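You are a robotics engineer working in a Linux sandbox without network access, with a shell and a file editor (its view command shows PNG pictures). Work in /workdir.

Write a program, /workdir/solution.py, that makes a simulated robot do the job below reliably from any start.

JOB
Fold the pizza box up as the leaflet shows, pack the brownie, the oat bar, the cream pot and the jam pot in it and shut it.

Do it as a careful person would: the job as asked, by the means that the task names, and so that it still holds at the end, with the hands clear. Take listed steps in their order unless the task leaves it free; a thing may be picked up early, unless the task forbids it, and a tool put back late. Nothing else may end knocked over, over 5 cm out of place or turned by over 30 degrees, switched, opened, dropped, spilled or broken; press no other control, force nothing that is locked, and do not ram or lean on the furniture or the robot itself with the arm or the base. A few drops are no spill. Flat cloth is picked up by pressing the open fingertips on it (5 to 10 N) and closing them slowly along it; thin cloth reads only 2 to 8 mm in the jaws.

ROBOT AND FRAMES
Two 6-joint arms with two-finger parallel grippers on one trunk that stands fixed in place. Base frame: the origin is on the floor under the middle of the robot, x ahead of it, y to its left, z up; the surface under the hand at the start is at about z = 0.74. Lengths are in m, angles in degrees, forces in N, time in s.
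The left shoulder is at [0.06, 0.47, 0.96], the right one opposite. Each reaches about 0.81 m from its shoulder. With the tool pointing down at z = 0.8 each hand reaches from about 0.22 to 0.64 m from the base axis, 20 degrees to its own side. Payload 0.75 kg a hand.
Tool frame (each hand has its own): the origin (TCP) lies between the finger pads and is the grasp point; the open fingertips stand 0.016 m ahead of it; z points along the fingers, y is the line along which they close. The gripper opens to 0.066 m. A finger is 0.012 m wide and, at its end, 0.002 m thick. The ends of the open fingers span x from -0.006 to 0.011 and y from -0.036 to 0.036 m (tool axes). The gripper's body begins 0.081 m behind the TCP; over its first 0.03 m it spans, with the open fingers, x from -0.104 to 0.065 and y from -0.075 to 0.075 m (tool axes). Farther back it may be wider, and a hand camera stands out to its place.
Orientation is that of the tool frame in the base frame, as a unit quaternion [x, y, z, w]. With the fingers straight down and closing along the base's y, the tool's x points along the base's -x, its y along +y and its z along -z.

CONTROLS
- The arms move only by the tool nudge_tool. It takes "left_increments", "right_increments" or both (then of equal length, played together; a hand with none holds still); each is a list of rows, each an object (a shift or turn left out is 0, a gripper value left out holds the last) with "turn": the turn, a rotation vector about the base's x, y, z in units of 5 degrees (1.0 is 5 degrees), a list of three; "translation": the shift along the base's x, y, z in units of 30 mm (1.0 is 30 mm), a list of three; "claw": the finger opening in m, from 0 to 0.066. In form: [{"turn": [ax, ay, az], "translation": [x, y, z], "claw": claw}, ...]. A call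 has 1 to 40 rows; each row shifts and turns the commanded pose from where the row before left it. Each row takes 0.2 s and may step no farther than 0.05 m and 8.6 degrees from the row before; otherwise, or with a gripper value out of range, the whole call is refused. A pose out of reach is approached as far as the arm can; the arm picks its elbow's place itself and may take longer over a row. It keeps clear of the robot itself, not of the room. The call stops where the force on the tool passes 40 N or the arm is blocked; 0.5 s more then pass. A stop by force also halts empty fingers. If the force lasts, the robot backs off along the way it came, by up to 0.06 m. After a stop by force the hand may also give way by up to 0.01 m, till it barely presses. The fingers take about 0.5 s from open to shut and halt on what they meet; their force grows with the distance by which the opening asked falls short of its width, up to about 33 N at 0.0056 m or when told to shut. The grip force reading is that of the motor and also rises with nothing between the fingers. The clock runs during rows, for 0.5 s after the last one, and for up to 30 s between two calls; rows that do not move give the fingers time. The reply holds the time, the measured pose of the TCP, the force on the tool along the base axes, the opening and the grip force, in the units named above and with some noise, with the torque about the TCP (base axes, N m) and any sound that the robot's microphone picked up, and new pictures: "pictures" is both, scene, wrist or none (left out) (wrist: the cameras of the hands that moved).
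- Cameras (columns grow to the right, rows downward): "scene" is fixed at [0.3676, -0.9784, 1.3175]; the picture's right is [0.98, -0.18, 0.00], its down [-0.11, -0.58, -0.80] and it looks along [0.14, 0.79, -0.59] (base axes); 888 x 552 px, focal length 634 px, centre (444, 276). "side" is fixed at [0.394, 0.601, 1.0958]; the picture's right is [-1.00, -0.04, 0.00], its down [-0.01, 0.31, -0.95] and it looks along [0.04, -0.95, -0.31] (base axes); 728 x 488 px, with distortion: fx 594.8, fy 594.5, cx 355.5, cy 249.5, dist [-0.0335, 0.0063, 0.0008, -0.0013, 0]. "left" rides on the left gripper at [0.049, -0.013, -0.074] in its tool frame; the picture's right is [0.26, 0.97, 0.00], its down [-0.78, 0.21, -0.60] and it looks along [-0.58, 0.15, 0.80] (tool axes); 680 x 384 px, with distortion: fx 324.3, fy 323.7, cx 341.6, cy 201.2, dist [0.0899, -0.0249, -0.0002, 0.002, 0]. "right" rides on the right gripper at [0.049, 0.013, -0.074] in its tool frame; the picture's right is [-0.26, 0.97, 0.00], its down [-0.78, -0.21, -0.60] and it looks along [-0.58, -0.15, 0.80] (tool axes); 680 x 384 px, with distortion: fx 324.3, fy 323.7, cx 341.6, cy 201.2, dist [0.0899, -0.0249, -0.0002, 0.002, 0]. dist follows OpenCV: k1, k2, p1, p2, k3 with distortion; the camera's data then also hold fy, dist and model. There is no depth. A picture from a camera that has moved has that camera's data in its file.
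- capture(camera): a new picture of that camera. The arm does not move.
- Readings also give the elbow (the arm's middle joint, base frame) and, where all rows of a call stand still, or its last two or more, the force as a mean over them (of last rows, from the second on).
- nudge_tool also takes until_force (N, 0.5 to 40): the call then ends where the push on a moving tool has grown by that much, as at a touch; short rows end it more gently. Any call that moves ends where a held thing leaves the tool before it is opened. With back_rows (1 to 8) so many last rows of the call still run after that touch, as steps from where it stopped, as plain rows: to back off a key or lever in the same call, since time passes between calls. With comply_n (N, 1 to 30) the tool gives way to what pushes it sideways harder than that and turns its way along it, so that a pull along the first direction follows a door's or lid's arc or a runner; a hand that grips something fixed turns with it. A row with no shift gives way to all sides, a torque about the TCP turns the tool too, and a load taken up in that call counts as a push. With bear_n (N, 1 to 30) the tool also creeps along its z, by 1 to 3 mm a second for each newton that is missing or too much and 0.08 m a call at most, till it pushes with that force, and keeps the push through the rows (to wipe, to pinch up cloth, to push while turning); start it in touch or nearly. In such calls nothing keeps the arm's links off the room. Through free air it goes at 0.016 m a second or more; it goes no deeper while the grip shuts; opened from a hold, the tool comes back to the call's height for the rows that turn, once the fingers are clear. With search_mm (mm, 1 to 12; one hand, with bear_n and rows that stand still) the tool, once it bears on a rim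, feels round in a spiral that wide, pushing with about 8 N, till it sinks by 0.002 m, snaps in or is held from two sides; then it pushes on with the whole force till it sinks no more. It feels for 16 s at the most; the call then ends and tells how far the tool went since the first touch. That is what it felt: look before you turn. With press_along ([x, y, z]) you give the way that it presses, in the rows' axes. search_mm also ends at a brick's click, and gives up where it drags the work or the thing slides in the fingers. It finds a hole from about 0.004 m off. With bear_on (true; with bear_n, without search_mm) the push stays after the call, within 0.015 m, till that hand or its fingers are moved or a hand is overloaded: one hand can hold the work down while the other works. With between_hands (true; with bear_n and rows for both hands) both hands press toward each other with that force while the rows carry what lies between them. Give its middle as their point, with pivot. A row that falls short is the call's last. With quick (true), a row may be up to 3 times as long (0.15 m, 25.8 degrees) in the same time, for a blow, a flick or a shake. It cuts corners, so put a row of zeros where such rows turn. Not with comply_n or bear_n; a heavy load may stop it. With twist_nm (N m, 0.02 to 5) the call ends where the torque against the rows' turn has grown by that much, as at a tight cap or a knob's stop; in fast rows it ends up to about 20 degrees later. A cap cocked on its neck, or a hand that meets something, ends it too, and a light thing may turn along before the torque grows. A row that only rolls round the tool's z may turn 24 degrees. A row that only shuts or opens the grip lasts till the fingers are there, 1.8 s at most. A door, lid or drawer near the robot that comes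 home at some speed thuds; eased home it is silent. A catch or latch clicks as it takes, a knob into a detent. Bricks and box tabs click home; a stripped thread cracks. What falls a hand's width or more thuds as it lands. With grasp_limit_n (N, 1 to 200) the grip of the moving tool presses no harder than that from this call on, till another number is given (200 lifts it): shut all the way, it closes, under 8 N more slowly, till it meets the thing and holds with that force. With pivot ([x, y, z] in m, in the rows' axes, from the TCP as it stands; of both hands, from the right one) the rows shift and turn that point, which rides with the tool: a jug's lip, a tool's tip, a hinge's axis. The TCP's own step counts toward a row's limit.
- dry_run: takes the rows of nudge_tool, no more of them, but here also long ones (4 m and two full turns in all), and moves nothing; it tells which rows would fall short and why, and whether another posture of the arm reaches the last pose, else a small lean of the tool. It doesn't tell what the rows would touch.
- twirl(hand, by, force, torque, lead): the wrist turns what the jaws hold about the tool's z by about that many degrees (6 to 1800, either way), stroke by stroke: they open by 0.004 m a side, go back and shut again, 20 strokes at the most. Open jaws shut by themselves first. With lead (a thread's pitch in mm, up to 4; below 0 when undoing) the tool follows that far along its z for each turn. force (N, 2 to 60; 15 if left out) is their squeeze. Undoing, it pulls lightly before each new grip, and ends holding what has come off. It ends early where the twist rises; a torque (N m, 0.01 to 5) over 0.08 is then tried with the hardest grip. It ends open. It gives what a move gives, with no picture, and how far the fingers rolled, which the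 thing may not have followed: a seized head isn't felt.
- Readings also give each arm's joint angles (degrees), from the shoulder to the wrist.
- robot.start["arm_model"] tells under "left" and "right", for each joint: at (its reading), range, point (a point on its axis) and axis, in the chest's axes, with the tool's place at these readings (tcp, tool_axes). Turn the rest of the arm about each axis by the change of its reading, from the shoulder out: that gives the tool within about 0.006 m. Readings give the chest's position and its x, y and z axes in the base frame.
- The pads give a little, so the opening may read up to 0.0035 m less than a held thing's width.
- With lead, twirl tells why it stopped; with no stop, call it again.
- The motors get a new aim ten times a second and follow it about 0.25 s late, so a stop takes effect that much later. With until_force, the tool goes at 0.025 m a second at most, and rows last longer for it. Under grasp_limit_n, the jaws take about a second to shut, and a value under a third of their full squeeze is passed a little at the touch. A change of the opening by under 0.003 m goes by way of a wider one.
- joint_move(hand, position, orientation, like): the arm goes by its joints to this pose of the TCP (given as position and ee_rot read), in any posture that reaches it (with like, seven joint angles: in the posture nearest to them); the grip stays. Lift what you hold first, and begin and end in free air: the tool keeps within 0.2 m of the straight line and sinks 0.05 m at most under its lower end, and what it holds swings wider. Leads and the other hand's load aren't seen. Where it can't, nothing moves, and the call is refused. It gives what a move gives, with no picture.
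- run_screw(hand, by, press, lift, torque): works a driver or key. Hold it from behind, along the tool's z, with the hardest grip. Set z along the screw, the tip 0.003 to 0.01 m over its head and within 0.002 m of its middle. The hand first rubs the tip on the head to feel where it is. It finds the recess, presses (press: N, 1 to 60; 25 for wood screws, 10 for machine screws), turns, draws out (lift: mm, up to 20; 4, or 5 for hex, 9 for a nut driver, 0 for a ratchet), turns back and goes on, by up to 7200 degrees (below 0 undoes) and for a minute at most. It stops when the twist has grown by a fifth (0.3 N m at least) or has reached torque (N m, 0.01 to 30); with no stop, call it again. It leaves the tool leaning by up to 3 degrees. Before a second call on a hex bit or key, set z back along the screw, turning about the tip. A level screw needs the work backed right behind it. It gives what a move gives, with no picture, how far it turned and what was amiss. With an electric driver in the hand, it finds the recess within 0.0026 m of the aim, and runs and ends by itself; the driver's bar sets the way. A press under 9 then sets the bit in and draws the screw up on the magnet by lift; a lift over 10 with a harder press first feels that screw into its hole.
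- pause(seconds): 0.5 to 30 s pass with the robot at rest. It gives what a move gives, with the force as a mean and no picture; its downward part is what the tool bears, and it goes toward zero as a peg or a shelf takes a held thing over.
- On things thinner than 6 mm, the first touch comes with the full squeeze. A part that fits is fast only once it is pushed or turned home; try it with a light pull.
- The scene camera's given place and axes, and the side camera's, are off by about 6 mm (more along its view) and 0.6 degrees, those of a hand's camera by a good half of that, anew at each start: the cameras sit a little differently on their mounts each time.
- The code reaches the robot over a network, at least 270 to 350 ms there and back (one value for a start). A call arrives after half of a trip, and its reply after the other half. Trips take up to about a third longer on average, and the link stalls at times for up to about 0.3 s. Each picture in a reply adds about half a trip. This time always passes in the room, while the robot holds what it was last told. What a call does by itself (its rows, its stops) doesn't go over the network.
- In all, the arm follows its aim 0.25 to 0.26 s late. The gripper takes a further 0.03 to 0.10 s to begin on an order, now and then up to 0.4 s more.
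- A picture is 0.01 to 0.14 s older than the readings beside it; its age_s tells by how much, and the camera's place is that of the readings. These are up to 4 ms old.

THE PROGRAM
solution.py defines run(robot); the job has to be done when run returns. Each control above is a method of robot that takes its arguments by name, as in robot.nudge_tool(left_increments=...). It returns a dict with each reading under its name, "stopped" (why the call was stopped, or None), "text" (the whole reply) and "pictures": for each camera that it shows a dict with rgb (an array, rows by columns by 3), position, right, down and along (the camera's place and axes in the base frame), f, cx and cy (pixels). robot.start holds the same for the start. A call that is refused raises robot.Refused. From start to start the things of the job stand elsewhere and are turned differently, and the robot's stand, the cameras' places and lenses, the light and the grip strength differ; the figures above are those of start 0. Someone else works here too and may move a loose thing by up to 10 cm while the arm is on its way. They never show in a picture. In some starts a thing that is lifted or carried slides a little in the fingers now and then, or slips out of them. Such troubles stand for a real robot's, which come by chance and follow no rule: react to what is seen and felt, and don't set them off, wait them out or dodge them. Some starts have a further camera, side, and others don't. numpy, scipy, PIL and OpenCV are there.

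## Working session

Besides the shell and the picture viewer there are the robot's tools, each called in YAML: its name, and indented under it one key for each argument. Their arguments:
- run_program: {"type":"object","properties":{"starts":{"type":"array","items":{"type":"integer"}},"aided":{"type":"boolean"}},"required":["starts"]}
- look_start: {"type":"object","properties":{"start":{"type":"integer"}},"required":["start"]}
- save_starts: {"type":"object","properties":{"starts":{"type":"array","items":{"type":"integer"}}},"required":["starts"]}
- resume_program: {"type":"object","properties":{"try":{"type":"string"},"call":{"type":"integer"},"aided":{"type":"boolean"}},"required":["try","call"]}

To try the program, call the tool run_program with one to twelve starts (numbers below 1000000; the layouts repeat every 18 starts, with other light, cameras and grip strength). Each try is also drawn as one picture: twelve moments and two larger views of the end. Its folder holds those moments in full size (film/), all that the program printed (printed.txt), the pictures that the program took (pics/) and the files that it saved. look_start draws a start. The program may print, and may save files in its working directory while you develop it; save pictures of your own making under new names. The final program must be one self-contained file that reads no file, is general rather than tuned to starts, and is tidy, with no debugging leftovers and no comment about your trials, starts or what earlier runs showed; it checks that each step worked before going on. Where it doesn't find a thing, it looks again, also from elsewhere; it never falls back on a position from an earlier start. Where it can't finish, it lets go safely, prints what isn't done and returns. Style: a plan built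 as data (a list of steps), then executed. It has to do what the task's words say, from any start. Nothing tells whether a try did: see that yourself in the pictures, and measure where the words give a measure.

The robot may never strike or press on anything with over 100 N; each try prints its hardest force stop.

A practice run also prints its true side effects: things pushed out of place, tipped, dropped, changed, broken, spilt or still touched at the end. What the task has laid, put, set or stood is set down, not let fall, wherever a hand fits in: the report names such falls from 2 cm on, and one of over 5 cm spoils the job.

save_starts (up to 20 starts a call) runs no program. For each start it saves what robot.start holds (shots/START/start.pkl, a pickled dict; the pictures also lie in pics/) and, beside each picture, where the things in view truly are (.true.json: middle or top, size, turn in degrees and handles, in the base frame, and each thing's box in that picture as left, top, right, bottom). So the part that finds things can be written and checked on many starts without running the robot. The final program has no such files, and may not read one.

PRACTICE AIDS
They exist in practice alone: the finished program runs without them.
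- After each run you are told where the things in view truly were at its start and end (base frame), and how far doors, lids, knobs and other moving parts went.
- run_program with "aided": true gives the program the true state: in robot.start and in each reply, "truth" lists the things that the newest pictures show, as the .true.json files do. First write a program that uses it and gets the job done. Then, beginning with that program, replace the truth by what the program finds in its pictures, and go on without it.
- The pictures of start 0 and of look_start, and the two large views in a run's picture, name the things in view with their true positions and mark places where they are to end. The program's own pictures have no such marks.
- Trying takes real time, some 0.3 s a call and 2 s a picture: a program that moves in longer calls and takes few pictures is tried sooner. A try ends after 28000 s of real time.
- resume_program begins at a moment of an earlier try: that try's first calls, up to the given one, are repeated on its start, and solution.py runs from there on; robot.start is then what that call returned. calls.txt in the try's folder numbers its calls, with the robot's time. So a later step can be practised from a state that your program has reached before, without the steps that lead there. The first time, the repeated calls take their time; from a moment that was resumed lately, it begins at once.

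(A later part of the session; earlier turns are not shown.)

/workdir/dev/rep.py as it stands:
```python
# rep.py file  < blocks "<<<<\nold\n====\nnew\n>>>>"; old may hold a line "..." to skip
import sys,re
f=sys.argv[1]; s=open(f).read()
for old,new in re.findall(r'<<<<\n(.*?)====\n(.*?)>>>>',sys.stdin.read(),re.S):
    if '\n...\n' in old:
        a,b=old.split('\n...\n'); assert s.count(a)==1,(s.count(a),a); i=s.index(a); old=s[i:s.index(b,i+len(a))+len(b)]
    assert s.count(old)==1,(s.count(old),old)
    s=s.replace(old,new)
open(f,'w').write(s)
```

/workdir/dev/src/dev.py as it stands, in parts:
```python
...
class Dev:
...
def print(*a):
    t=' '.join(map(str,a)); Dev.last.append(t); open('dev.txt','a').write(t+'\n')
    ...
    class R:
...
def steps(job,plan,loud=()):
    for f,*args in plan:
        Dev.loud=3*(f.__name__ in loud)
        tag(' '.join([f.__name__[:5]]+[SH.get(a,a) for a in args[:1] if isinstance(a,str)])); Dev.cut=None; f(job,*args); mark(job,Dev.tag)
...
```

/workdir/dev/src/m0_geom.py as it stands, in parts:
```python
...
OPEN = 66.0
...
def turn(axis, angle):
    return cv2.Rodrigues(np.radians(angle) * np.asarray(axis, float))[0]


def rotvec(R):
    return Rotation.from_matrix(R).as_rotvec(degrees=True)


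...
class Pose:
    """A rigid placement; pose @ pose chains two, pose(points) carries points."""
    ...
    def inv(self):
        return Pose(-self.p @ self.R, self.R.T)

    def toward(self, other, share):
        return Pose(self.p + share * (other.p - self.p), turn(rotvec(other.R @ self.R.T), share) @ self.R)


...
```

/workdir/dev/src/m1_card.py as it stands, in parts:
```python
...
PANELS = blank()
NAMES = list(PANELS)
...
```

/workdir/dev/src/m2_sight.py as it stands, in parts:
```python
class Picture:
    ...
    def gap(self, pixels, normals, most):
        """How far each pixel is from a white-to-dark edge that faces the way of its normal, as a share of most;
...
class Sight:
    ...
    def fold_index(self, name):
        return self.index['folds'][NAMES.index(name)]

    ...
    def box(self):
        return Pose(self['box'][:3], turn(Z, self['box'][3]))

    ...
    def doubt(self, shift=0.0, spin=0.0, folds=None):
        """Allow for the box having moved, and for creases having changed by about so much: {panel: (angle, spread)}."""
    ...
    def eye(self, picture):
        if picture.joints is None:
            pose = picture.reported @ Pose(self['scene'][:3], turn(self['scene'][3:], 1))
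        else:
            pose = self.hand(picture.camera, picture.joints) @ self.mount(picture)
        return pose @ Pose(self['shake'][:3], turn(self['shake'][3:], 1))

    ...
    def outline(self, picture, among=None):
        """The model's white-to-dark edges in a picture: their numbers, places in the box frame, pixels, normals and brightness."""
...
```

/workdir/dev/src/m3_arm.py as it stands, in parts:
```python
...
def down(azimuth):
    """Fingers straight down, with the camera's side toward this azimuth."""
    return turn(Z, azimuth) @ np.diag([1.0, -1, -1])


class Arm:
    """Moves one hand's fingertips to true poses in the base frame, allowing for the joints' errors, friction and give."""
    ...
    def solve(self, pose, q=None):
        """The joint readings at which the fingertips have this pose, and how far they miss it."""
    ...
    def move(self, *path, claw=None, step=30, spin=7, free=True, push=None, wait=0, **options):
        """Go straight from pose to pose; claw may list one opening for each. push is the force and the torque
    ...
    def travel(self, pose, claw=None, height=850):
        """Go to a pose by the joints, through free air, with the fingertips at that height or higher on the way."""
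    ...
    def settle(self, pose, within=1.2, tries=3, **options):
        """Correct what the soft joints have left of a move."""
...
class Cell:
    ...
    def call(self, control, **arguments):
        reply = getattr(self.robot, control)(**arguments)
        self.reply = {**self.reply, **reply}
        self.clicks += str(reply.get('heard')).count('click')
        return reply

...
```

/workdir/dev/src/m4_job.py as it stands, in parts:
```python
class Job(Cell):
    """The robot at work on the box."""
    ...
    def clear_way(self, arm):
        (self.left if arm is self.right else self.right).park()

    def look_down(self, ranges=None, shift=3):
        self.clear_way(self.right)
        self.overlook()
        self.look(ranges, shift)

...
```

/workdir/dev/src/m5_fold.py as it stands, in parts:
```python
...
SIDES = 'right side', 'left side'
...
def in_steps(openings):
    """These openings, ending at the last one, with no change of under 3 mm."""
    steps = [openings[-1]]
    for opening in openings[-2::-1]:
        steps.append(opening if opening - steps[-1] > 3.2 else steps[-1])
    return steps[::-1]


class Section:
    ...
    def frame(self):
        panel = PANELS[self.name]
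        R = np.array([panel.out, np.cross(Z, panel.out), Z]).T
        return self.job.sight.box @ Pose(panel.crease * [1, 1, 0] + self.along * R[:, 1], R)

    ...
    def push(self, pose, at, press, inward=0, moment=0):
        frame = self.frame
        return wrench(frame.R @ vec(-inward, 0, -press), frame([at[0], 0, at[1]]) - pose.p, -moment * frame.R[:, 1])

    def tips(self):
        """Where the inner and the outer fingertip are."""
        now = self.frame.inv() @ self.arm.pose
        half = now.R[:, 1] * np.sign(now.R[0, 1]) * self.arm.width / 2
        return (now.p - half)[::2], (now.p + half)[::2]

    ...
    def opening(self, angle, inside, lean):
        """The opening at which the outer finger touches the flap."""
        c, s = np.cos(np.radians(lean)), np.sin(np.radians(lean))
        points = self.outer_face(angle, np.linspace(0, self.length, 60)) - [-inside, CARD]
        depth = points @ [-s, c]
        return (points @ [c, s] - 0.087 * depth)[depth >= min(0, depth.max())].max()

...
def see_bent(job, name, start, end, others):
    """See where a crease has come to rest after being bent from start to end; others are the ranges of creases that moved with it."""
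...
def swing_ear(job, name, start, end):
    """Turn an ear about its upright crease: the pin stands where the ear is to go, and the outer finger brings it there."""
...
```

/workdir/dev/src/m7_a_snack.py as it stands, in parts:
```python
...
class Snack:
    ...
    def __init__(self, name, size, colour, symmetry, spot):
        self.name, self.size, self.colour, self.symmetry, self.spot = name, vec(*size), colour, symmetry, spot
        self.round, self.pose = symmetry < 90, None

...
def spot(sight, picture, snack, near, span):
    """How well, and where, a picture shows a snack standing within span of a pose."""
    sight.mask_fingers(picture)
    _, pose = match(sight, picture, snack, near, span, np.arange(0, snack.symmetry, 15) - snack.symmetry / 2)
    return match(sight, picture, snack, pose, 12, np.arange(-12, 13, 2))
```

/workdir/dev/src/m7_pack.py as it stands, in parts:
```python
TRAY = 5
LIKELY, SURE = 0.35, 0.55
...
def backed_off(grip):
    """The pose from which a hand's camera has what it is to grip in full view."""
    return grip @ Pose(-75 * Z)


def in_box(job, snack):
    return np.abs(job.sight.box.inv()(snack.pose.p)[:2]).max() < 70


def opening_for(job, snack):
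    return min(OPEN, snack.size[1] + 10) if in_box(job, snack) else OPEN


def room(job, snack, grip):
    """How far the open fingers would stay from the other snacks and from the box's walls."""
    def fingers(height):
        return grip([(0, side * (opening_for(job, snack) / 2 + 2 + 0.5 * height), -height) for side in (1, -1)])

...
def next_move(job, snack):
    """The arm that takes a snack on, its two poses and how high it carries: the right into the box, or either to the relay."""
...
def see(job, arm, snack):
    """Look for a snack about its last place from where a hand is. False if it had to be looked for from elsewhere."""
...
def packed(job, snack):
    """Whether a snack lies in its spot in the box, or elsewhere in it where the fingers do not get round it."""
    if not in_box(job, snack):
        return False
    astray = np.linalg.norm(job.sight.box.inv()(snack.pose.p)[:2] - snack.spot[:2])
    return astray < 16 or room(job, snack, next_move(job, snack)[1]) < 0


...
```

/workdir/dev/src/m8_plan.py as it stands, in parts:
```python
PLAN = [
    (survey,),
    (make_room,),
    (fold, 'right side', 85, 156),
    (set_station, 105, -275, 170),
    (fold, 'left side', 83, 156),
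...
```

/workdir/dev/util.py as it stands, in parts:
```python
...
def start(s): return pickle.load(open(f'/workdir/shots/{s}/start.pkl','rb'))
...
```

```bash
cd /workdir/dev; cp -r src old/src_099b; python3 rep.py src/m2_sight.py <<'E'
<<<<
        """Try a crease at all angles in a range; keep the one that the pictures bear out best."""
        i, angles, scores = self.fold_index(name), np.arange(low, high + 1, 2.0), []
        for self.x[i] in angles:
            score = 0
            for picture in pictures:
                n, _, pixels, normals, _ = self.outline(picture, among)
                near = picture.joints is not None
                lit = picture.lit(pixels)
                score += (1 if near else 0.5) * (lit * (0.6 - picture.gap(pixels, normals, 7 if near else 3))).sum()
            scores.append(score)
        self.doubt(folds={name: (angles[np.argmax(scores)], 2.5)})
        self.scores = angles, np.array(scores)
        return max(scores)
====
        """Try a crease at all angles in a range; keep the one that the pictures bear out best, in doubt the one expected."""
        i, angles = self.fold_index(name), np.arange(low, high + 1, 2.0)
        scores = -0.06 * np.abs(angles - self.x[i])
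        for k, self.x[i] in enumerate(angles):
            for picture in pictures:
                _, _, pixels, normals, _ = self.outline(picture, among)
                weight, most = (0.5, 3) if picture.joints is None else (1, 7)
                scores[k] += weight * picture.lit(pixels) @ (0.6 - picture.gap(pixels, normals, most))
        self.doubt(folds={name: (angles[np.argmax(scores)], 2.5)})
>>>>
E
grep -n "scan(\|\.scores" src/*.py; time python3 t44.py
```

```text
src/m2_sight.py:316:    def scan(self, pictures, name, low, high, among):
src/m2_sight.py:344:            self.scan(pictures, name, *ranges[name], moved[:, k] & ~moved[:, k + 1:].any(1))
098_40 60 fold RS 91 [87, -13, -13] [86, -12, -13] True [86, 2, -14]
098_42 47 fold RS 75 [84, -1, -1] [84, -2, -8] True [83, -1, -9]
098_42 108 fold LS 75 [80, -1, -1] [79, -2, -9] True [79, -1, -17]
098_56 60 fold RS 91 [85, -6, -6] [85, -7, -8] True [84, 1, 3]
098_56 118 fold LS 75 [78, 0, 0] [78, -1, -9] True [78, 0, -29]
098_56 131 fold LS 91 [86, -6, -6] [85, -7, -9] True [85, -6, -23]
098_57 62 fold RS 91 [87, -12, -12] [86, -10, -11] True [86, 2, -12]
098_57 119 fold LS 91 [86, -11, -11] [85, -9, -10] True [85, -7, -3]
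098_62 124 fold LS 75 [70, -1, -1] [69, -1, -9] True [69, -1, -15]
099_75 105 fold LS 75 [69, -1, -1] [68, -1, -9] False [75, -9, -9]
099_75 135 fold LS 91 [86, -12, -12] [85, -9, -10] True [85, -5, 1]
099_78 106 fold LS 75 [78, -1, -1] [78, -2, -9] True [78, -1, -21]
099_78 119 fold LS 91 [86, -10, -10] [86, -9, -9] True [86, -9, -19]
099_79 60 fold RS 91 [87, -10, -10] [86, -11, -10] True [86, -11, 3]
099_80 85 fold RS 91 [87, -11, -11] [86, -11, -9] True [86, -11, 3]
099_81 92 fold RS 75 [83, -2, -2] [78, -7, -9] True [82, -2, -5]
099_81 105 fold RS 91 [92, -31, -31] [80, -7, -9] True [90, -30, -22]
099_81 119 fold RS 91 [94, -38, -38] [79, -7, -9] True [92, -37, -37]
099_81 133 fold RS 91 [94, -38, -38] [79, -9, -9] True [93, -37, -41]
099_81 147 fold RS 91 [94, -38, -38] [79, -7, -9] True [93, -38, -39]
099_81 160 fold RS 91 [94, -38, -38] [75, -8, -10] True [93, -37, -37]
099_81 184 fold RS 91 [94, -38, -39] [79, -10, -9] True [93, -38, 3]
099_82 63 fold RS 91 [87, -10, -10] [86, -10, -11] True [86, 0, -11]
099_83 61 fold RS 91 [85, -6, -6] [85, -6, -6] True [85, 2, -6]
106 [1.4 3.5 4. ] [0.8 1.4 3.1]
real	2m20.605s
user	4m31.316s
sys	0m3.600s
```

```bash
cd /workdir/dev; cat src/m6_lid.py; cat e_inj.py; cat rep.py
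```

```text
# The left hand's opening while it straddles the crease between the lid and its flap.
SPAN = 28


def lid_pose(rise, wall=90):
    """The lid's pose in the box frame, with its plane so far up from lying open: first the back wall turns, up to wall, then the lid on it."""
    return folded({**dict.fromkeys(NAMES, 0), 'back wall': min(rise, wall), 'lid': max(0, rise - wall)})['lid']


def poke(job, y, z, opening=0):
    """The pose with the left hand's lower fingertip here, coming down from in front of the box; more steeply when open."""
    tilt = 35 if opening else 45
    return job.sight.box @ Pose([10, *(vec(y, z) + opening / 2 * polar(tilt))], turn(X, tilt) @ down(0))


def face_front(job):
    """Bring the left hand in front of the box, and see where the box lies from there."""
    job.left.travel(poke(job, -130, 110), claw=OPEN)
    job.sight.doubt(2, 0.5)
    job.sight.update(job.picture('left'))


def hold_front(job):
    """Press on the front wall with the left hand, to keep the box down and in its place."""
    arm = job.left
    job.right.park()
    calibrate(job, arm)
    face_front(job)
    arm.move(poke(job, -101, 74), poke(job, -82.4, 53), claw=0, step=10)
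    arm.settle(poke(job, -82.4, 51))
    arm.move(poke(job, -82.4, 44.6), push=wrench(-13 * Z, 0 * Z), wait=2, free=False)
    job.sight.doubt(folds={'wall top': (90, 3), 'inner wall': (89, 3)})


def let_go(job):
    arm = job.left
    arm.move(arm.goal + 4 * Z, push=np.zeros(6), free=False, wait=1)
    arm.move(arm.goal + 20 * Z, poke(job, -150, 130), step=15)
    arm.park()


def lift_lid(job):
    """Lift the lid by its left wing, far enough for it to stay clear of the table."""
    sight, arm = job.sight, job.right

    def grip(rise):
        return sight.box @ Pose(lid_pose(rise)(vec(-80, 255, 20)), turn(X, min(0.4 * rise, 25)) @ down(-90))

    for _ in range(3):
        start = max(0, sight.angles['back wall'])
        job.hover(lambda: grip(start) + 80 * Z)
        arm.move(grip(start) + 35 * Z, grip(start), claw=30, step=12)
        arm.settle(grip(start))
        arm.move(arm.goal, claw=0, wait=5, free=False, grasp_limit_n=10)
        arm.move(*map(grip, np.arange(start + 3, 73, 3)), free=False, wait=10)
        arm.move(*map(grip, range(69, 29, -3)), free=False, wait=2)
        arm.move(arm.goal, claw=30, wait=3, free=False, grasp_limit_n=200)
        arm.move(arm.goal + 60 * Z, arm.goal + 100 * Z, claw=[30, OPEN])
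        sight.doubt(folds={'lid': (0, 4), 'left lid wing': (92, 4)})
        job.look({'back wall': (0, 50)}, 3)
        if sight.angles['back wall'] + sight.angles['lid'] > 12:
            return
    raise Trouble('the lid does not come up')


def behind_lid(job, rise, out=0):
    """The pose with the right fingertips on the lid's outside, near its far edge."""
    tilt = np.interp(rise, [90, 160], [45, 25])
    corner = 4.8 * abs(np.sin(np.radians(180 - rise - tilt)))
    return job.sight.box @ Pose(lid_pose(rise)(vec(0, np.interp(rise, [120, 160], [285, 255]) + out, -corner)), turn(X, -tilt) @ down(-90))


def push_lid(job, start, end, **options):
    return job.right.move(*(behind_lid(job, rise) for rise in np.linspace(start, end, int(abs(end - start) / 3) + 2)[1:]), **options)


def swing_lid(job, end, **options):
    """Get behind the lid with the right hand and push it over."""
    start = np.clip(job.sight.angles['back wall'] + job.sight.angles['lid'] - 16, 8, 90)
    job.right.travel(behind_lid(job, start, 65), claw=44, height=1020)
    job.right.move(behind_lid(job, start), step=15)
    return push_lid(job, start, end, **options)


def swing_bent_lid(job):
    """Push over a lid whose crease has set: near the crease at first, or it would give there and leave the back wall leaning."""
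    def touch(wall, lid, y=158, clear=0):
        return job.sight.box @ Pose(lid_pose(wall + lid, wall)(vec(0, y, -3.4 - clear)), turn(X, -45) @ down(-90))

    start = job.sight.angles['back wall'] - 10, job.sight.angles['lid']
    job.right.travel(touch(*start, clear=35), claw=44, height=1020)
    return job.right.move(*(touch(*angles) for angles in np.linspace(start, (90, 66), 16)), touch(90, 68, 190, 2), behind_lid(job, 160), step=8)


def raise_lid(job):
    """Fold the back wall up against the ears, and let the lid come back to where it stands open by itself."""
    swing_lid(job, 125, wait=10)
    push_lid(job, 125, 50)
    job.right.move(behind_lid(job, 50, 70))
    job.sight.doubt(folds={'back wall': (40, 1), 'lid': (12, 4), 'right back ear': (88, 3), 'left back ear': (88, 3)})
    job.overlook()
    job.look({'back wall': (20, 70)}, 3)


def tuck_flap(job):
    """Bring the lid down with the right hand and take it over with the left, one fingertip on the lid and one on its flap.
    Then, with the right hand standing behind the box as a stop, lead the flap down behind the front wall."""
    sight, right, left = job.sight, job.right, job.left

    def stop(back, z):
        return sight.box @ Pose([0, 105.4 + back, z], turn(X, -3) @ down(-90))

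    face_front(job)
    left.move(poke(job, -126, 70), poke(job, -106, 33), poke(job, -97.5, 27), claw=0, step=12)
    left.settle(poke(job, -95.4, 27))
    if (swing_bent_lid(job) if sight.angles['lid'] > 30 else swing_lid(job, 160))['stopped']:
        raise Trouble('the lid is jammed')
    right.settle(behind_lid(job, 160))
    left.move(poke(job, -119, 44), poke(job, -129, 79), poke(job, -115, 105, SPAN), poke(job, -90, 98, SPAN), claw=[0, 0, SPAN, SPAN], step=12)
    left.settle(poke(job, -87, 95, SPAN))
    left.move(poke(job, -85, 84, SPAN), step=4)
    left.settle(poke(job, -85, 84, SPAN), tries=2)
    right.move(right.goal + 25 * Z, stop(30, 95), stop(20, 25), stop(16, 6), step=20)
    right.settle(stop(0, 4))
    right.move(stop(0, 0), push=wrench(-18 * Z, 0 * Z), free=False, wait=2)
    for y, z in [(-80, 77), (-78, 68), (-78, 58), (-79, 49.5), (-86, 49.5)]:
        left.move(poke(job, y, z, SPAN), step=5)
        left.settle(poke(job, y, z, SPAN))
    right.move(right.goal + 3 * Z, push=np.zeros(6), free=False)
    right.move(stop(15, 20), stop(70, 50), stop(90, 130))


def flap_is_in(job):
    """Whether the lid is down and the front wall's top shows as a bright strip before the flap."""
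    sight, picture = job.sight, job.picture('left')
    if card_share(job, picture, lid_pose(173)(np.mgrid[-70:71:7, 150:300:7, 0:1].reshape(3, -1).T)) < 0.7:
        return False
    pixels = picture.project((sight.eye(picture).inv() @ sight.box)(np.moveaxis(np.mgrid[-60:61:3, -98:-80, 46:47], 0, -1)[:, :, 0]))
    level = (picture.blue * (1 - 0.5 * picture.wood))[picture.at(pixels[picture.shows(pixels).all(1)])].sum(0) + 1
    return (level[:-3] / level[3:]).max() > 1.35


def leave_lid(job):
    job.left.move(poke(job, -100, 62, SPAN), poke(job, -135, 100, SPAN), poke(job, -150, 130), claw=[SPAN, SPAN, OPEN], step=15)
    job.left.park()


def press_lid(job):
    """Press the lid home with the right hand, while the left one goes."""
    right = job.right
    right.travel(behind_lid(job, 160) + 20 * Z, claw=44)
    right.move(behind_lid(job, 168), step=15)
    push_lid(job, 168, 178)
    right.settle(behind_lid(job, 178))
    if job.left.claw < OPEN:
        leave_lid(job)
    push_lid(job, 178, 181)
    right.settle(behind_lid(job, 181))
    right.move(right.goal + 10 * Z, right.goal + 60 * Z, step=10)


def see_lid(job):
    """How far over the lid lies with the hands off it: 180 is shut. While a snack shows, it has sprung open."""
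    sight = job.sight
    job.overlook()
    picture = job.picture('right')
    if any(spot(sight, picture, snack, snack.pose, 30)[0] > LIKELY for snack in job.snacks.values()):
        sight.doubt(folds={'back wall': (50, 1), 'lid': (49, 4), 'lid flap': (66, 8)})
        job.look({'back wall': (30, 80)}, 12)
    else:
        sight.doubt(folds={'back wall': (87.5, 1.5), 'lid': (92, 1), 'lid flap': (87, 3)})
        job.look({'lid': (40, 94)}, 8)
    return sight.angles['back wall'] + sight.angles['lid']


def shut_lid(job):
    """Tuck the flap in and press the lid home, till it stays shut with both hands away."""
    rise = 0
    for _ in range(5):
        if rise < 168:
            tuck_flap(job)
        tucked = rise >= 168 or flap_is_in(job)
        if tucked:
            press_lid(job)
        else:
            leave_lid(job)
        rise = see_lid(job)
        if tucked and rise > 174:
            job.right.park()
            return
    raise Trouble('the lid does not stay shut')
def main(robot):
    global poke, flap_is_in
    job=Job(robot); Dev.th={t['name']:t for t in robot.start.get('truth',[])}
    mode=[1,1,2,1,0,2][int(abs(robot.start['left_position'][0]*1e4)+abs(robot.start['right_position'][1]*1e4))%6]
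    steps(job,PLAN[:1]); print('edge',job.edge,'MODE',mode)
    steps(job,PLAN[1:-1],('lock_front',))
    poke0,in0,calls=poke,flap_is_in,[]
    def flap_is_in(job):
        v=in0(job); calls.append(v); print('FLAPIN',Dev.n,v,tstr()); return v and not (mode==0 and len(calls)==1)
    def poke(job,y,z,opening=0):
        return poke0(job,y-(9 if mode==1 and not calls and opening and z<80 else 32 if mode==2 and not calls and opening else 0),z,opening)
    steps(job,PLAN[-1:],('shut_lid',))
    job.call('pause',seconds=10)
# rep.py file  < blocks "<<<<\nold\n====\nnew\n>>>>"; old may hold a line "..." to skip
import sys,re
f=sys.argv[1]; s=open(f).read()
for old,new in re.findall(r'<<<<\n(.*?)====\n(.*?)>>>>',sys.stdin.read(),re.S):
    if '\n...\n' in old:
        a,b=old.split('\n...\n'); assert s.count(a)==1,(s.count(a),a); i=s.index(a); old=s[i:s.index(b,i+len(a))+len(b)]
    assert s.count(old)==1,(s.count(old),old)
    s=s.replace(old,new)
open(f,'w').write(s)
```

```bash
cd /workdir/dev; python3 rep.py src/m5_fold.py <<'E'
<<<<
    short = np.maximum(np.interp(rising, [8, 25], [7, 0.5 if start >= 12 else 7]), np.interp(angles, [90, 115, 150, 165], [0, 2.5, 2.5, 0]))
...
    arm.move(arm.goal, arm.goal + 3 * Z, arm.goal + 45 * turn(-cut.frame.R[:, 1], lean / 2) @ Z, cut.pose((-25, 85), 0, OPEN), claw=[wide] * 3 + [OPEN], grasp_limit_n=200)
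====
    short = np.maximum(np.interp(rising, [8, 25], [7, 0.5 if start >= 12 else 4]), np.interp(angles, [90, 115, 150, 165], [0, 2.5, 2.5, 0]))
    claws = np.array(in_steps([arm.claw, *(openings - short)])[1:])
    for part, grip in ((rising <= 10, 10), ((rising > 10) & (rising <= 24), 7), ((rising > 24) & (rising < most), 7), (rising >= most, 7)):
        if part.any():
            path, lean = [cut.pose(pin, *stage) for stage in zip(leans[part], openings[part])], leans[part][-1]
            reply = arm.move(*path, claw=claws[part], push=cut.push(path[-1], pin, press, inward, 100 + 3 * lean), free=False, grasp_limit_n=grip, wait=2 * part[-1])
            if reply['stopped']:
                lean = cut.lean()
                break
    else:
        job.call('pause', seconds=8 if end > 90 else 2)
    if lean < most and end > 135:
        lean = most
        arm.move(cut.pose(pin, lean, arm.width), push=cut.push(arm.goal, pin, press), free=False, spin=4)
    release(cut, pin, lean, min(OPEN, max(arm.width + 12, cut.opening(0.62 * (end - 13.5), inside, lean) + 8)))


def release(cut, pin, lean, wide):
    """Let a flap spring back: open the hand with the pin kept in its place, then lift it off."""
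    arm = cut.arm
    for _ in range(4):
        openings = np.linspace(arm.width, wide, max(2, int((wide - arm.width) / 5)) + 1)[1:]
        path = [arm.goal] * 3 + [cut.pose(pin, lean, opening) for opening in openings]
        if not arm.move(*path, claw=[arm.claw_sent] * 3 + [*openings], push=cut.push(arm.goal, pin, 13), free=False, grasp_limit_n=5)['stopped']:
            break
    clear = arm.goal + 45 * turn(-cut.frame.R[:, 1], lean / 2) @ Z
    arm.move(arm.goal, arm.goal + 3 * Z, clear, cut.pose((-25, 85), 0, OPEN), claw=[wide] * 3 + [OPEN], grasp_limit_n=200)
>>>>
<<<<
    def outer_face(self, angle, radius):
====
    def lean(self):
        inner, outer = self.tips()
        return np.degrees(np.arctan2(*(outer - inner)[::-1]))

    def outer_face(self, angle, radius):
>>>>
<<<<
        if name in SIDES and end > 100:
            sight.doubt(folds={ear: (-9, 4) for ear in NAMES if PANELS[ear].parent == name})
        if name == 'wall top':
            sight.doubt(folds={'inner wall': (2, 2)})
        see_bent(job, name, start, end, {'wall top': (0, 72), **dict.fromkeys(SIDES, (70, 90))} if name == 'front wall' else {})
====
        if name == 'wall top':
            sight.doubt(folds={'inner wall': (2, 2)})
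        if name == 'front wall':
            see_bent(job, name, start, end, {'wall top': (0, 72), **dict.fromkeys(SIDES, (70, 90))})
        else:
            # A side that is folded far over presses its ears on the card below, which bends them outward.
            ears = [ear for ear in NAMES if 'ear' in ear and PANELS[ear].parent == name and end > 100]
            see_bent(job, name, start, end, dict.fromkeys(ears, (-44, 2)))
            sight.doubt(folds=dict.fromkeys(ears, (np.interp(sight.angles[name], [82, 86, 93], [-1, -10, -38]), 4)))
>>>>
<<<<
        swing_ear(job, name, min(start, -22) if start < 12 else start - 6, end)
====
        swing_ear(job, name, min(start - 6, -22) if start < 12 else start - 6, end)
>>>>
E
python3 rep.py src/m7_pack.py <<'E'
<<<<
    return np.abs(job.sight.box.inv()(snack.pose.p)[:2]).max() < 70
====
    return np.abs(job.sight.box.inv()(snack.pose.p)[:2]).max() < 85


def raised(job, snack):
    """How much higher a snack lies than on the tray."""
    return max(0, snack.pose.p[2] - job.sight.box.p[2] - TRAY)
>>>>
<<<<
def carry(job, arm, snack, take, leave, clear):
    """Pick a snack up and set it down; give up if a last look finds it moved, or as soon as it is not in the fingers."""
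...
    arm.move(arm.goal + 35 * Z, backed_off(arm.goal), claw=[arm.claw, OPEN], step=15)
====
def gauge(job, arm, snack):
    """See from two places side by side how high a snack lies: it may have come to rest against a wall or on another snack."""
    sight, seen = job.sight, []
    for view in [arm.goal @ Pose([0, shift, -25]) for shift in (-40, 40)]:
        if arm.solve(view)[1] > 2:
            return
        arm.move(view, step=20)
        picture = job.picture(arm.name)
        score, pose = spot(sight, picture, snack, snack.pose, 50)
        if score < LIKELY:
            return
        ray = sight.eye(picture).p - pose(snack.size[2] * Z)
        seen.append((pose.p, ray / ray[2]))
    places, rays = np.swapaxes(seen, 0, 1)
    parallax, level = rays[0] - rays[1], sight.box.p[2] + TRAY - snack.pose.p[2]
    rise = (places[1] - places[0]) @ parallax / (parallax @ parallax)
    snack.pose = Pose(np.mean(places + rays * (min(rise, level + 45) if rise > level + 10 else min(level, 0)), 0), pose.R)


def carry(job, arm, snack, take, leave, clear):
    """Pick a snack up and set it down. False if a last look finds it elsewhere, or as soon as it is not in the fingers."""
    def held():
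        return snack.size[1] - 14 < arm.width < snack.size[1] + 5

    height = job.sight.box.p[2] + clear + raised(job, snack)
    arm.move(take + 45 * Z, take + 30 * Z, claw=opening_for(job, snack), step=15)
    arm.settle(take + 30 * Z)
    _, found = spot(job.sight, job.picture(arm.name), snack, snack.pose, 50)
    if np.linalg.norm(found.p - snack.pose.p) > 7:
        arm.move(take + 45 * Z, backed_off(take), claw=[arm.claw, OPEN], step=15)
        return False
    arm.move(take, step=8)
    arm.settle(take, tries=2)
    arm.move(arm.goal, claw=0, free=False, wait=6, grasp_limit_n=4)
    lifted, over = (Pose([*pose.p[:2], height], pose.R) for pose in (take, leave))
    for stage in [lambda: arm.move(lifted, step=12), lambda: arm.settle(lifted, 4), lambda: arm.travel(over, height=0), lambda: arm.settle(over, 2),
                  lambda: arm.move(leave + 10 * Z, step=10), lambda: arm.settle(leave + 8 * Z, tries=2),
                  lambda: arm.move(leave, step=3, wait=1), lambda: arm.settle(leave, tries=1)]:
        snack.dropped = not held()
        if snack.dropped:
            break
        stage()
    floor = job.sight.box.p[2] + TRAY if snack.dropped else leave.p[2] - 7
    snack.pose = Pose([*arm.pose.p[:2], floor], leave.R @ take.R.T @ snack.pose.R)
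    arm.move(arm.goal, claw=min(OPEN, snack.size[1] + 9), free=False, wait=4, grasp_limit_n=200)
    arm.move(arm.goal + 35 * Z, backed_off(arm.goal), claw=[arm.claw, OPEN], step=15)
    return not snack.dropped
>>>>
<<<<
    """Whether a snack lies in its spot in the box, or elsewhere in it where the fingers do not get round it."""
    if not in_box(job, snack):
        return False
    astray = np.linalg.norm(job.sight.box.inv()(snack.pose.p)[:2] - snack.spot[:2])
    return astray < 16 or room(job, snack, next_move(job, snack)[1]) < 0
====
    """Whether a snack has been set down in its spot in the box, or lies flat elsewhere in it where the fingers do not get round it."""
    if not in_box(job, snack) or raised(job, snack) > 5:
        return False
    astray = np.linalg.norm(job.sight.box.inv()(snack.pose.p)[:2] - snack.spot[:2])
    return astray < 16 and not snack.dropped or room(job, snack, next_move(job, snack)[1]) < 0
>>>>
<<<<
                carry(job, arm, snack, snack.pose @ before.inv() @ take, leave, clear)
                see(job, arm, snack)
====
                done = carry(job, arm, snack, snack.pose @ before.inv() @ take, leave, clear)
                if see(job, arm, snack) and not done:
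                    gauge(job, arm, snack)
>>>>
E
sed -i 's/self.round, self.pose = symmetry < 90, None/self.round, self.pose, self.dropped = symmetry < 90, None, False/' src/m7_a_snack.py
cat src/m0_geom.py | sed -n 1,75p
```

```text
"""Fold a pizza box blank, pack four snacks in it and shut it.

Lengths are in mm and angles in degrees. The box frame lies on the table under the middle of
the box's floor: x toward its right side, y toward its lid, z up.
"""
import cv2
import numpy as np
from scipy.ndimage import map_coordinates
from scipy.spatial.transform import Rotation

X, Y, Z = np.eye(3)
TIP = np.array([3.2, 0, 16])
OPEN = 66.0


class Trouble(Exception):
    """A step could not be finished."""


def vec(*values):
    return np.array(values, float)


def unit(v):
    return v / np.linalg.norm(v, axis=-1, keepdims=True)


def polar(angle):
    return vec(np.cos(np.radians(angle)), np.sin(np.radians(angle)))


def ramp(value, low, high):
    return np.clip((value - low) / (high - low), 0, 1)


def turn(axis, angle):
    return cv2.Rodrigues(np.radians(angle) * np.asarray(axis, float))[0]


def rotvec(R):
    return Rotation.from_matrix(R).as_rotvec(degrees=True)


def wrap(angle):
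    return (angle + 180) % 360 - 180


class Pose:
    """A rigid placement; pose @ pose chains two, pose(points) carries points."""

    def __init__(self, p=(0, 0, 0), R=np.eye(3)):
        self.p, self.R = np.array(p, float), R

    def __matmul__(self, other):
        return Pose(self(other.p), self.R @ other.R)

    def __call__(self, points):
        return np.asarray(points, float) @ self.R.T + self.p

    def __add__(self, shift):
        return Pose(self.p + shift, self.R)

    def inv(self):
        return Pose(-self.p @ self.R, self.R.T)

    def toward(self, other, share):
        return Pose(self.p + share * (other.p - self.p), turn(rotvec(other.R @ self.R.T), share) @ self.R)


def swing(point, axis, angle):
    """The turn about a line."""
    R = turn(axis, angle)
    return Pose(point - R @ point, R)
```

```bash
cd /workdir/dev; python3 rep.py src/m7_pack.py <<'E'
<<<<
    sight, seen = job.sight, []
    for view in [arm.goal @ Pose([0, shift, -25]) for shift in (-40, 40)]:
====
    sight, seen, snack.in_doubt = job.sight, [], False
    for view in [arm.goal @ Pose([0, shift, -25]) for shift in (-40, 40)]:
>>>>
<<<<
        if score < LIKELY:
            return
        ray = sight.eye(picture).p - pose(snack.size[2] * Z)
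====
        if score < LIKELY / 2:
            return
        ray = sight.eye(picture).p - pose(snack.size[2] * Z)
>>>>
<<<<
    if not in_box(job, snack) or raised(job, snack) > 5:
====
    if not in_box(job, snack) or snack.in_doubt or raised(job, snack) > 5:
>>>>
<<<<
    for _ in range(10):
        if packed(job, snack):
...
                    gauge(job, arm, snack)
====
    for _ in range(16):
        if packed(job, snack):
            return
        if next_move(job, snack)[0] is job.right:
            job.look_down()
        arm, take, leave, clear = next_move(job, snack)
        job.clear_way(arm)
        arm.travel(backed_off(take), claw=OPEN, height=880)
        before = snack.pose
        if not see(job, arm, snack):
            continue
        change = before.inv() @ snack.pose
        if np.linalg.norm(change.p) > 20 or np.linalg.norm(rotvec(change.R)) > 15:
            continue
        if snack.in_doubt:
            gauge(job, arm, snack)
        else:
            snack.in_doubt = not carry(job, arm, snack, snack.pose @ before.inv() @ take, leave, clear)
            see(job, arm, snack)
>>>>
E
sed -i 's/self.round, self.pose, self.dropped = symmetry < 90, None, False/self.round, self.pose, self.dropped, self.in_doubt = symmetry < 90, None, False, False/' src/m7_a_snack.py
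python3 rep.py src/dev.py <<'E'
<<<<
    print('  carry',Dev.n,arm.name,snack.name,'tilt %.0f'%np.degrees(np.arccos(-take.R[2,2])),'room %.0f'%room(job,snack,take),'t=%.0f'%job.reply['clock']); Dev.carry0(job,arm,snack,take,leave,clear)
Dev.carry0=carry; carry=_carry
====
    print('  carry',Dev.n,arm.name,snack.name,'tilt %.0f'%np.degrees(np.arccos(-take.R[2,2])),'room %.0f'%room(job,snack,take),'t=%.0f'%job.reply['clock']); Dev.snack=snack; v=Dev.carry0(job,arm,snack,take,leave,clear); Dev.snack=None
    if not v: print('  NOTCARRIED',Dev.n,snack.dropped)
    return v
Dev.carry0=carry; carry=_carry; Dev.snack=None
def _gauge(job,arm,snack):
    Dev.gauge0(job,arm,snack); t=Dev.th.get(snack.name); print('  GAUGE',Dev.n,snack.name,snack.pose.p+snack.size[2]/2*Z,1000*np.array(t['centre']),t['tilt'])
Dev.gauge0=gauge; gauge=_gauge
>>>>
E
cat > e_slip.py <<'E'
def main(robot):
    job=Job(robot); Dev.th={t['name']:t for t in robot.start.get('truth',[])}
    seed=int(abs(robot.start['left_position'][0]*1e4)+abs(robot.start['right_position'][1]*1e4)); rnd=np.random.default_rng(seed)
    who=list(job.snacks)[rnd.integers(4)]; share=rnd.uniform(.3,1); done=[]
    steps(job,PLAN[:1]); print('edge',job.edge,'DROP',who,share)
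    travel0=Arm.travel
    def travel(self,pose,claw=None,height=850):
        if height==0 and Dev.snack and Dev.snack.name==who and not done and np.abs(job.sight.box.inv()(pose.p)[:2]).max()<60:
            done.append(1); travel0(self,self.goal.toward(pose,share),height=0); self.move(self.goal,claw=OPEN,wait=3,grasp_limit_n=200); self.move(self.goal+15*Z); print('DROPPED',Dev.n,job.sight.box.inv()(self.goal.p)); return
        return travel0(self,pose,claw,height)
    Arm.travel=travel
    steps(job,PLAN[1:],('lock_front',))
    job.call('pause',seconds=10)
E
cp e_slip.py e.py; sh mk.sh; cat cal.py x.py | head -20
```

```text
(no output)
```

run_program:
  starts: [73,75,76,77,78,79,81,82,41,49,52,56]
  aided: true

```text
start 73: the program ran to its end; ended at 1718 s after 867 calls; force stops 1, the hardest at 41 N; side effects: snack jam was dropped, not set down; jam pot was let fall 6 cm into its place; picture: runs/100_start73/film.png
truly, at the start (base frame, m): pizza box middle [0.468, -0.283, 0.741], turned 177.0 degrees; brownie middle [0.588, 0.092, 0.757], turned -138.0 degrees; pizza box inside top [0.468, -0.284, 0.743], turned 177.0 degrees; oat bar middle [0.512, 0.037, 0.755], turned -55.0 degrees; cream pot middle [0.52, 0.179, 0.755], turned -142.0 degrees; jam pot middle [0.449, 0.123, 0.755], turned -142.0 degrees; pizza box right front ear middle [0.366, -0.162, 0.741], turned to -0.0 degrees (shut 90.0, open 0.0); pizza box right side middle [0.36, -0.277, 0.741], turned to 0.0 degrees (shut 90.0, open 0.0); snack tray middle [0.518, 0.107, 0.742], turned -142.0 degrees; pizza box front wall middle [0.474, -0.17, 0.741], turned to -0.0 degrees (shut 90.0, open 0.0); pizza box wall top middle [0.475, -0.145, 0.741], turned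 to 0.0 degrees (shut 90.0, open 0.0); pizza box inner wall middle [0.477, -0.12, 0.741], turned to 0.0 degrees (shut 90.0, open 0.0); pizza box right back ear middle [0.354, -0.389, 0.741], turned to 0.0 degrees (shut 90.0, open 0.0); blue tea towel middle [0.4, 0.394, 0.767], its own corners [[0.459, 0.474, 0.75], [0.409, 0.427, 0.745], [0.318, 0.312, 0.746], [0.435, 0.405, 0.773]], 19% lying open; pizza box left front ear middle [0.582, -0.173, 0.741], turned to -0.0 degrees (shut 90.0, open 0.0); pizza box back wall middle [0.461, -0.396, 0.741], turned to -0.0 degrees (shut 90.0, open 0.0)
truly, at the end (base frame, m): pizza box middle [0.396, -0.196, 0.741], turned -173.0 degrees; brownie middle [0.43, -0.233, 0.755], turned -83.0 degrees; pizza box inside top [0.396, -0.197, 0.743], turned -173.0 degrees; oat bar middle [0.423, -0.156, 0.753], turned -81.0 degrees; cream pot middle [0.357, -0.232, 0.753], turned 134.0 degrees; jam pot middle [0.361, -0.157, 0.753], turned -107.0 degrees; blue tea towel middle [0.4, 0.394, 0.767], its own corners [[0.459, 0.474, 0.75], [0.409, 0.427, 0.745], [0.318, 0.312, 0.746], [0.435, 0.405, 0.773]], 19% lying open; pizza box right back ear middle [0.345, -0.291, 0.763], turned to 89.3 degrees (shut 90.0, open 0.0); pizza box back wall middle [0.408, -0.287, 0.763], turned to 87.2 degrees (shut 90.0, open 0.0); green napkin middle [0.535, 0.416, 0.76], its own corners [[0.551, 0.476, 0.745], [0.578, 0.393, 0.745], [0.515, 0.309, 0.751], [0.437, 0.45, 0.768]], 31% lying open; laundry tray middle [0.535, 0.42, 0.762], turned -90.0 degrees; pizza box left back ear middle [0.469, -0.275, 0.763], turned to 89.3 degrees (shut 90.0, open 0.0); pizza box lid middle [0.396, -0.203, 0.781], turned to 94.8 degrees (shut 90.0, open 0.0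); pizza box right lid wing middle [0.317, -0.211, 0.765], turned to 96.3 degrees (shut 90.0, open 0.0); pizza box right side middle [0.31, -0.207, 0.763], turned to 89.7 degrees (shut 90.0, open 0.0); pizza box left lid wing middle [0.477, -0.19, 0.765], turned to 90.2 degrees (shut 90.0, open 0.0)
truly, parts that move: pizza box right front ear turns from 90 (shut) to 0 (open) degrees: -0 at the start, -27.9 to 139.4 on the way, 89.5 at the end; pizza box right side turns from 90 (shut) to 0 (open) degrees: 0 at the start, 0 to 146.4 on the way, 89.7 at the end; pizza box front wall turns from 90 (shut) to 0 (open) degrees: -0 at the start, -0.2 to 92.8 on the way, 89.4 at the end; pizza box wall top turns from 90 (shut) to 0 (open) degrees: 0 at the start, -0.1 to 119.1 on the way, 94.7 at the end; pizza box inner wall turns from 90 (shut) to 0 (open) degrees: 0 at the start, -1.1 to 109.2 on the way, 84.3 at the end; pizza box right back ear turns from 90 (shut) to 0 (open) degrees: 0 at the start, -27.9 to 145.3 on the way, 89.3 at the end; pizza box left front ear turns from 90 (shut) to 0 (open) degrees: -0 at the start, -22.4 to 132 on the way, 89.5 at the end; pizza box back wall turns from 90 (shut) to 0 (open) degrees: -0 at the start, -0.6 to 90.2 on the way, 87.2 at the end
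MARK 865 shut_ t=1706
END BW=87 FW=89 IW=84 LBE=89 LFE=90 LW=90 LS=90 lid=95 LF=85 RBE=89 RFE=90 RW=96 RS=90 WT=95 box=[ 396. -196.  741.] -173.0 tilt=0

start 75: the program ran to its end; ended at 1600 s after 742 calls; force stops 0; side effects: oat bar was let fall 3 cm into its place; picture: runs/100_start75/film.png
truly, at the start (base frame, m): pizza box middle [0.446, -0.155, 0.741], turned -164.0 degrees; brownie middle [0.643, 0.189, 0.757], turned -143.0 degrees; pizza box inside top [0.447, -0.156, 0.743], turned -164.0 degrees; oat bar middle [0.563, 0.141, 0.755], turned -60.0 degrees; cream pot middle [0.582, 0.281, 0.755], turned -147.0 degrees; jam pot middle [0.507, 0.232, 0.755], turned -147.0 degrees; pizza box right front ear middle [0.31, -0.074, 0.741], turned to -0.0 degrees (shut 90.0, open 0.0); pizza box front wall middle [0.415, -0.046, 0.741], turned to -0.0 degrees (shut 90.0, open 0.0); pizza box wall top middle [0.408, -0.022, 0.741], turned to 0.0 degrees (shut 90.0, open 0.0); pizza box inner wall middle [0.401, 0.002, 0.741], turned to 0.0 degrees (shut 90.0, open 0.0); pizza box right side middle [0.342, -0.185, 0.741], turned to 0.0 degrees (shut 90.0, open 0.0); pizza box left front ear middle [0.518, -0.014, 0.741], turned to -0.0 degrees (shut 90.0, open 0.0); pizza box left side middle [0.55, -0.125, 0.741], turned to 0.0 degrees (shut 90.0, open 0.0); pizza box right back ear middle [0.374, -0.293, 0.741], turned to 0.0 degrees (shut 90.0, open 0.0); pizza box back wall middle [0.478, -0.263, 0.741], turned to -0.0 degrees (shut 90.0, open 0.0); blue tea towel middle [0.4, 0.495, 0.767], its own corners [[0.459, 0.574, 0.75], [0.409, 0.527, 0.745], [0.318, 0.412, 0.746], [0.435, 0.505, 0.773]], 19% lying open
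truly, at the end (base frame, m): pizza box middle [0.404, -0.205, 0.741], turned -173.0 degrees; brownie middle [0.436, -0.242, 0.755], turned -84.0 degrees; pizza box inside top [0.404, -0.206, 0.743], turned -173.0 degrees; oat bar middle [0.352, -0.089, 0.774], turned -68.0 degrees; cream pot middle [0.582, 0.281, 0.755], turned -147.0 degrees; jam pot middle [0.507, 0.232, 0.755], turned -147.0 degrees; pizza box wall top middle [0.394, -0.117, 0.784], turned to 94.9 degrees (shut 90.0, open 0.0); pizza box right front ear middle [0.335, -0.124, 0.763], turned to 89.5 degrees (shut 90.0, open 0.0); pizza box front wall middle [0.394, -0.113, 0.763], turned to 89.4 degrees (shut 90.0, open 0.0); pizza box inner wall middle [0.395, -0.12, 0.763], turned to 84.1 degrees (shut 90.0, open 0.0); pizza box left front ear middle [0.453, -0.11, 0.763], turned to 89.5 degrees (shut 90.0, open 0.0); pizza box right side middle [0.318, -0.214, 0.763], turned to 89.8 degrees (shut 90.0, open 0.0); pizza box left side middle [0.49, -0.195, 0.763], turned to 89.8 degrees (shut 90.0, open 0.0); pizza box right back ear middle [0.352, -0.3, 0.763], turned to 87.3 degrees (shut 90.0, open 0.0); blue tea towel middle [0.4, 0.495, 0.767], its own corners [[0.459, 0.574, 0.75], [0.409, 0.527, 0.745], [0.318, 0.412, 0.746], [0.435, 0.505, 0.773]], 19% lying open; pizza box left back ear middle [0.476, -0.285, 0.763], turned to 89.4 degrees (shut 90.0, open 0.0)
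truly, parts that move: pizza box right front ear turns from 90 (shut) to 0 (open) degrees: -0 at the start, -27.9 to 134.8 on the way, 89.5 at the end; pizza box front wall turns from 90 (shut) to 0 (open) degrees: -0 at the start, -0.4 to 94.5 on the way, 89.4 at the end; pizza box wall top turns from 90 (shut) to 0 (open) degrees: 0 at the start, 0 to 112.7 on the way, 94.9 at the end; pizza box inner wall turns from 90 (shut) to 0 (open) degrees: 0 at the start, -1.1 to 108.6 on the way, 84.1 at the end; pizza box right side turns from 90 (shut) to 0 (open) degrees: 0 at the start, 0 to 146.6 on the way, 89.8 at the end; pizza box left front ear turns from 90 (shut) to 0 (open) degrees: -0 at the start, -27.1 to 130.2 on the way, 89.5 at the end; pizza box left side turns from 90 (shut) to 0 (open) degrees: 0 at the start, 0 to 145.8 on the way, 89.8 at the end; pizza box right back ear turns from 90 (shut) to 0 (open) degrees: 0 at the start, -27.9 to 147.3 on the way, 87.3 at the end
TROUBLE 741 pack oat bar the oat bar does not get into the box
END BW=42 FW=89 IW=84 LBE=89 LFE=90 LW=91 LS=90 lid=14 LF=70 RBE=87 RFE=90 RW=97 RS=90 WT=95 box=[ 404. -205.  741.] -173.0 tilt=0

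start 76: the program ran to its end; ended at 1761 s after 877 calls; force stops 1, the hardest at 40 N; side effects: none; picture: runs/100_start76/film.png
truly, at the start (base frame, m): pizza box middle [0.397, -0.193, 0.741], turned -155.0 degrees; brownie middle [0.51, 0.228, 0.757], turned -92.0 degrees; pizza box inside top [0.397, -0.194, 0.743], turned -155.0 degrees; oat bar middle [0.496, 0.136, 0.755], turned -9.0 degrees; cream pot middle [0.4, 0.241, 0.755], turned -96.0 degrees; jam pot middle [0.39, 0.151, 0.755], turned -96.0 degrees; pizza box front wall middle [0.35, -0.09, 0.741], turned to -0.0 degrees (shut 90.0, open 0.0); pizza box wall top middle [0.339, -0.067, 0.741], turned to -0.0 degrees (shut 90.0, open 0.0); pizza box right front ear middle [0.251, -0.133, 0.741], turned to -0.0 degrees (shut 90.0, open 0.0); pizza box inner wall middle [0.329, -0.045, 0.741], turned to 0.0 degrees (shut 90.0, open 0.0); snack tray middle [0.45, 0.19, 0.742], turned -96.0 degrees; pizza box right side middle [0.298, -0.238, 0.741], turned to 0.0 degrees (shut 90.0, open 0.0); pizza box left front ear middle [0.447, -0.043, 0.741], turned to -0.0 degrees (shut 90.0, open 0.0); pizza box left side middle [0.495, -0.148, 0.741], turned to 0.0 degrees (shut 90.0, open 0.0); pizza box back wall middle [0.444, -0.296, 0.741], turned to -0.0 degrees (shut 90.0, open 0.0); pizza box right back ear middle [0.345, -0.34, 0.741], turned to 0.0 degrees (shut 90.0, open 0.0)
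truly, at the end (base frame, m): pizza box middle [0.4, -0.202, 0.741], turned -173.0 degrees; brownie middle [0.432, -0.236, 0.755], turned 6.0 degrees; pizza box inside top [0.4, -0.204, 0.743], turned -173.0 degrees; oat bar middle [0.426, -0.163, 0.753], turned -84.0 degrees; cream pot middle [0.365, -0.237, 0.753], turned 180.0 degrees; jam pot middle [0.365, -0.163, 0.753], turned -89.0 degrees; blue tea towel middle [0.35, 0.445, 0.767], its own corners [[0.409, 0.524, 0.75], [0.359, 0.477, 0.745], [0.268, 0.362, 0.746], [0.385, 0.455, 0.773]], 19% lying open; green napkin middle [0.484, 0.467, 0.76], its own corners [[0.501, 0.526, 0.745], [0.528, 0.444, 0.745], [0.464, 0.36, 0.751], [0.387, 0.5, 0.768]], 31% lying open; laundry tray middle [0.485, 0.47, 0.762], turned -90.0 degrees; pizza box right back ear middle [0.349, -0.297, 0.763], turned to 89.3 degrees (shut 90.0, open 0.0); pizza box back wall middle [0.411, -0.294, 0.763], turned to 87.2 degrees (shut 90.0, open 0.0); pizza box left back ear middle [0.472, -0.282, 0.763], turned to 89.3 degrees (shut 90.0, open 0.0); pizza box lid middle [0.401, -0.209, 0.782], turned to 94.5 degrees (shut 90.0, open 0.0); pizza box right lid wing middle [0.321, -0.216, 0.765], turned to 96.3 degrees (shut 90.0, open 0.0); pizza box right side middle [0.314, -0.212, 0.763], turned to 89.6 degrees (shut 90.0, open 0.0); yellow bar cloth middle [0.619, 0.453, 0.762], its own corners [[0.656, 0.558, 0.767], [0.632, 0.429, 0.745], [0.612, 0.33, 0.786], [0.533, 0.493, 0.77]], 33% lying open
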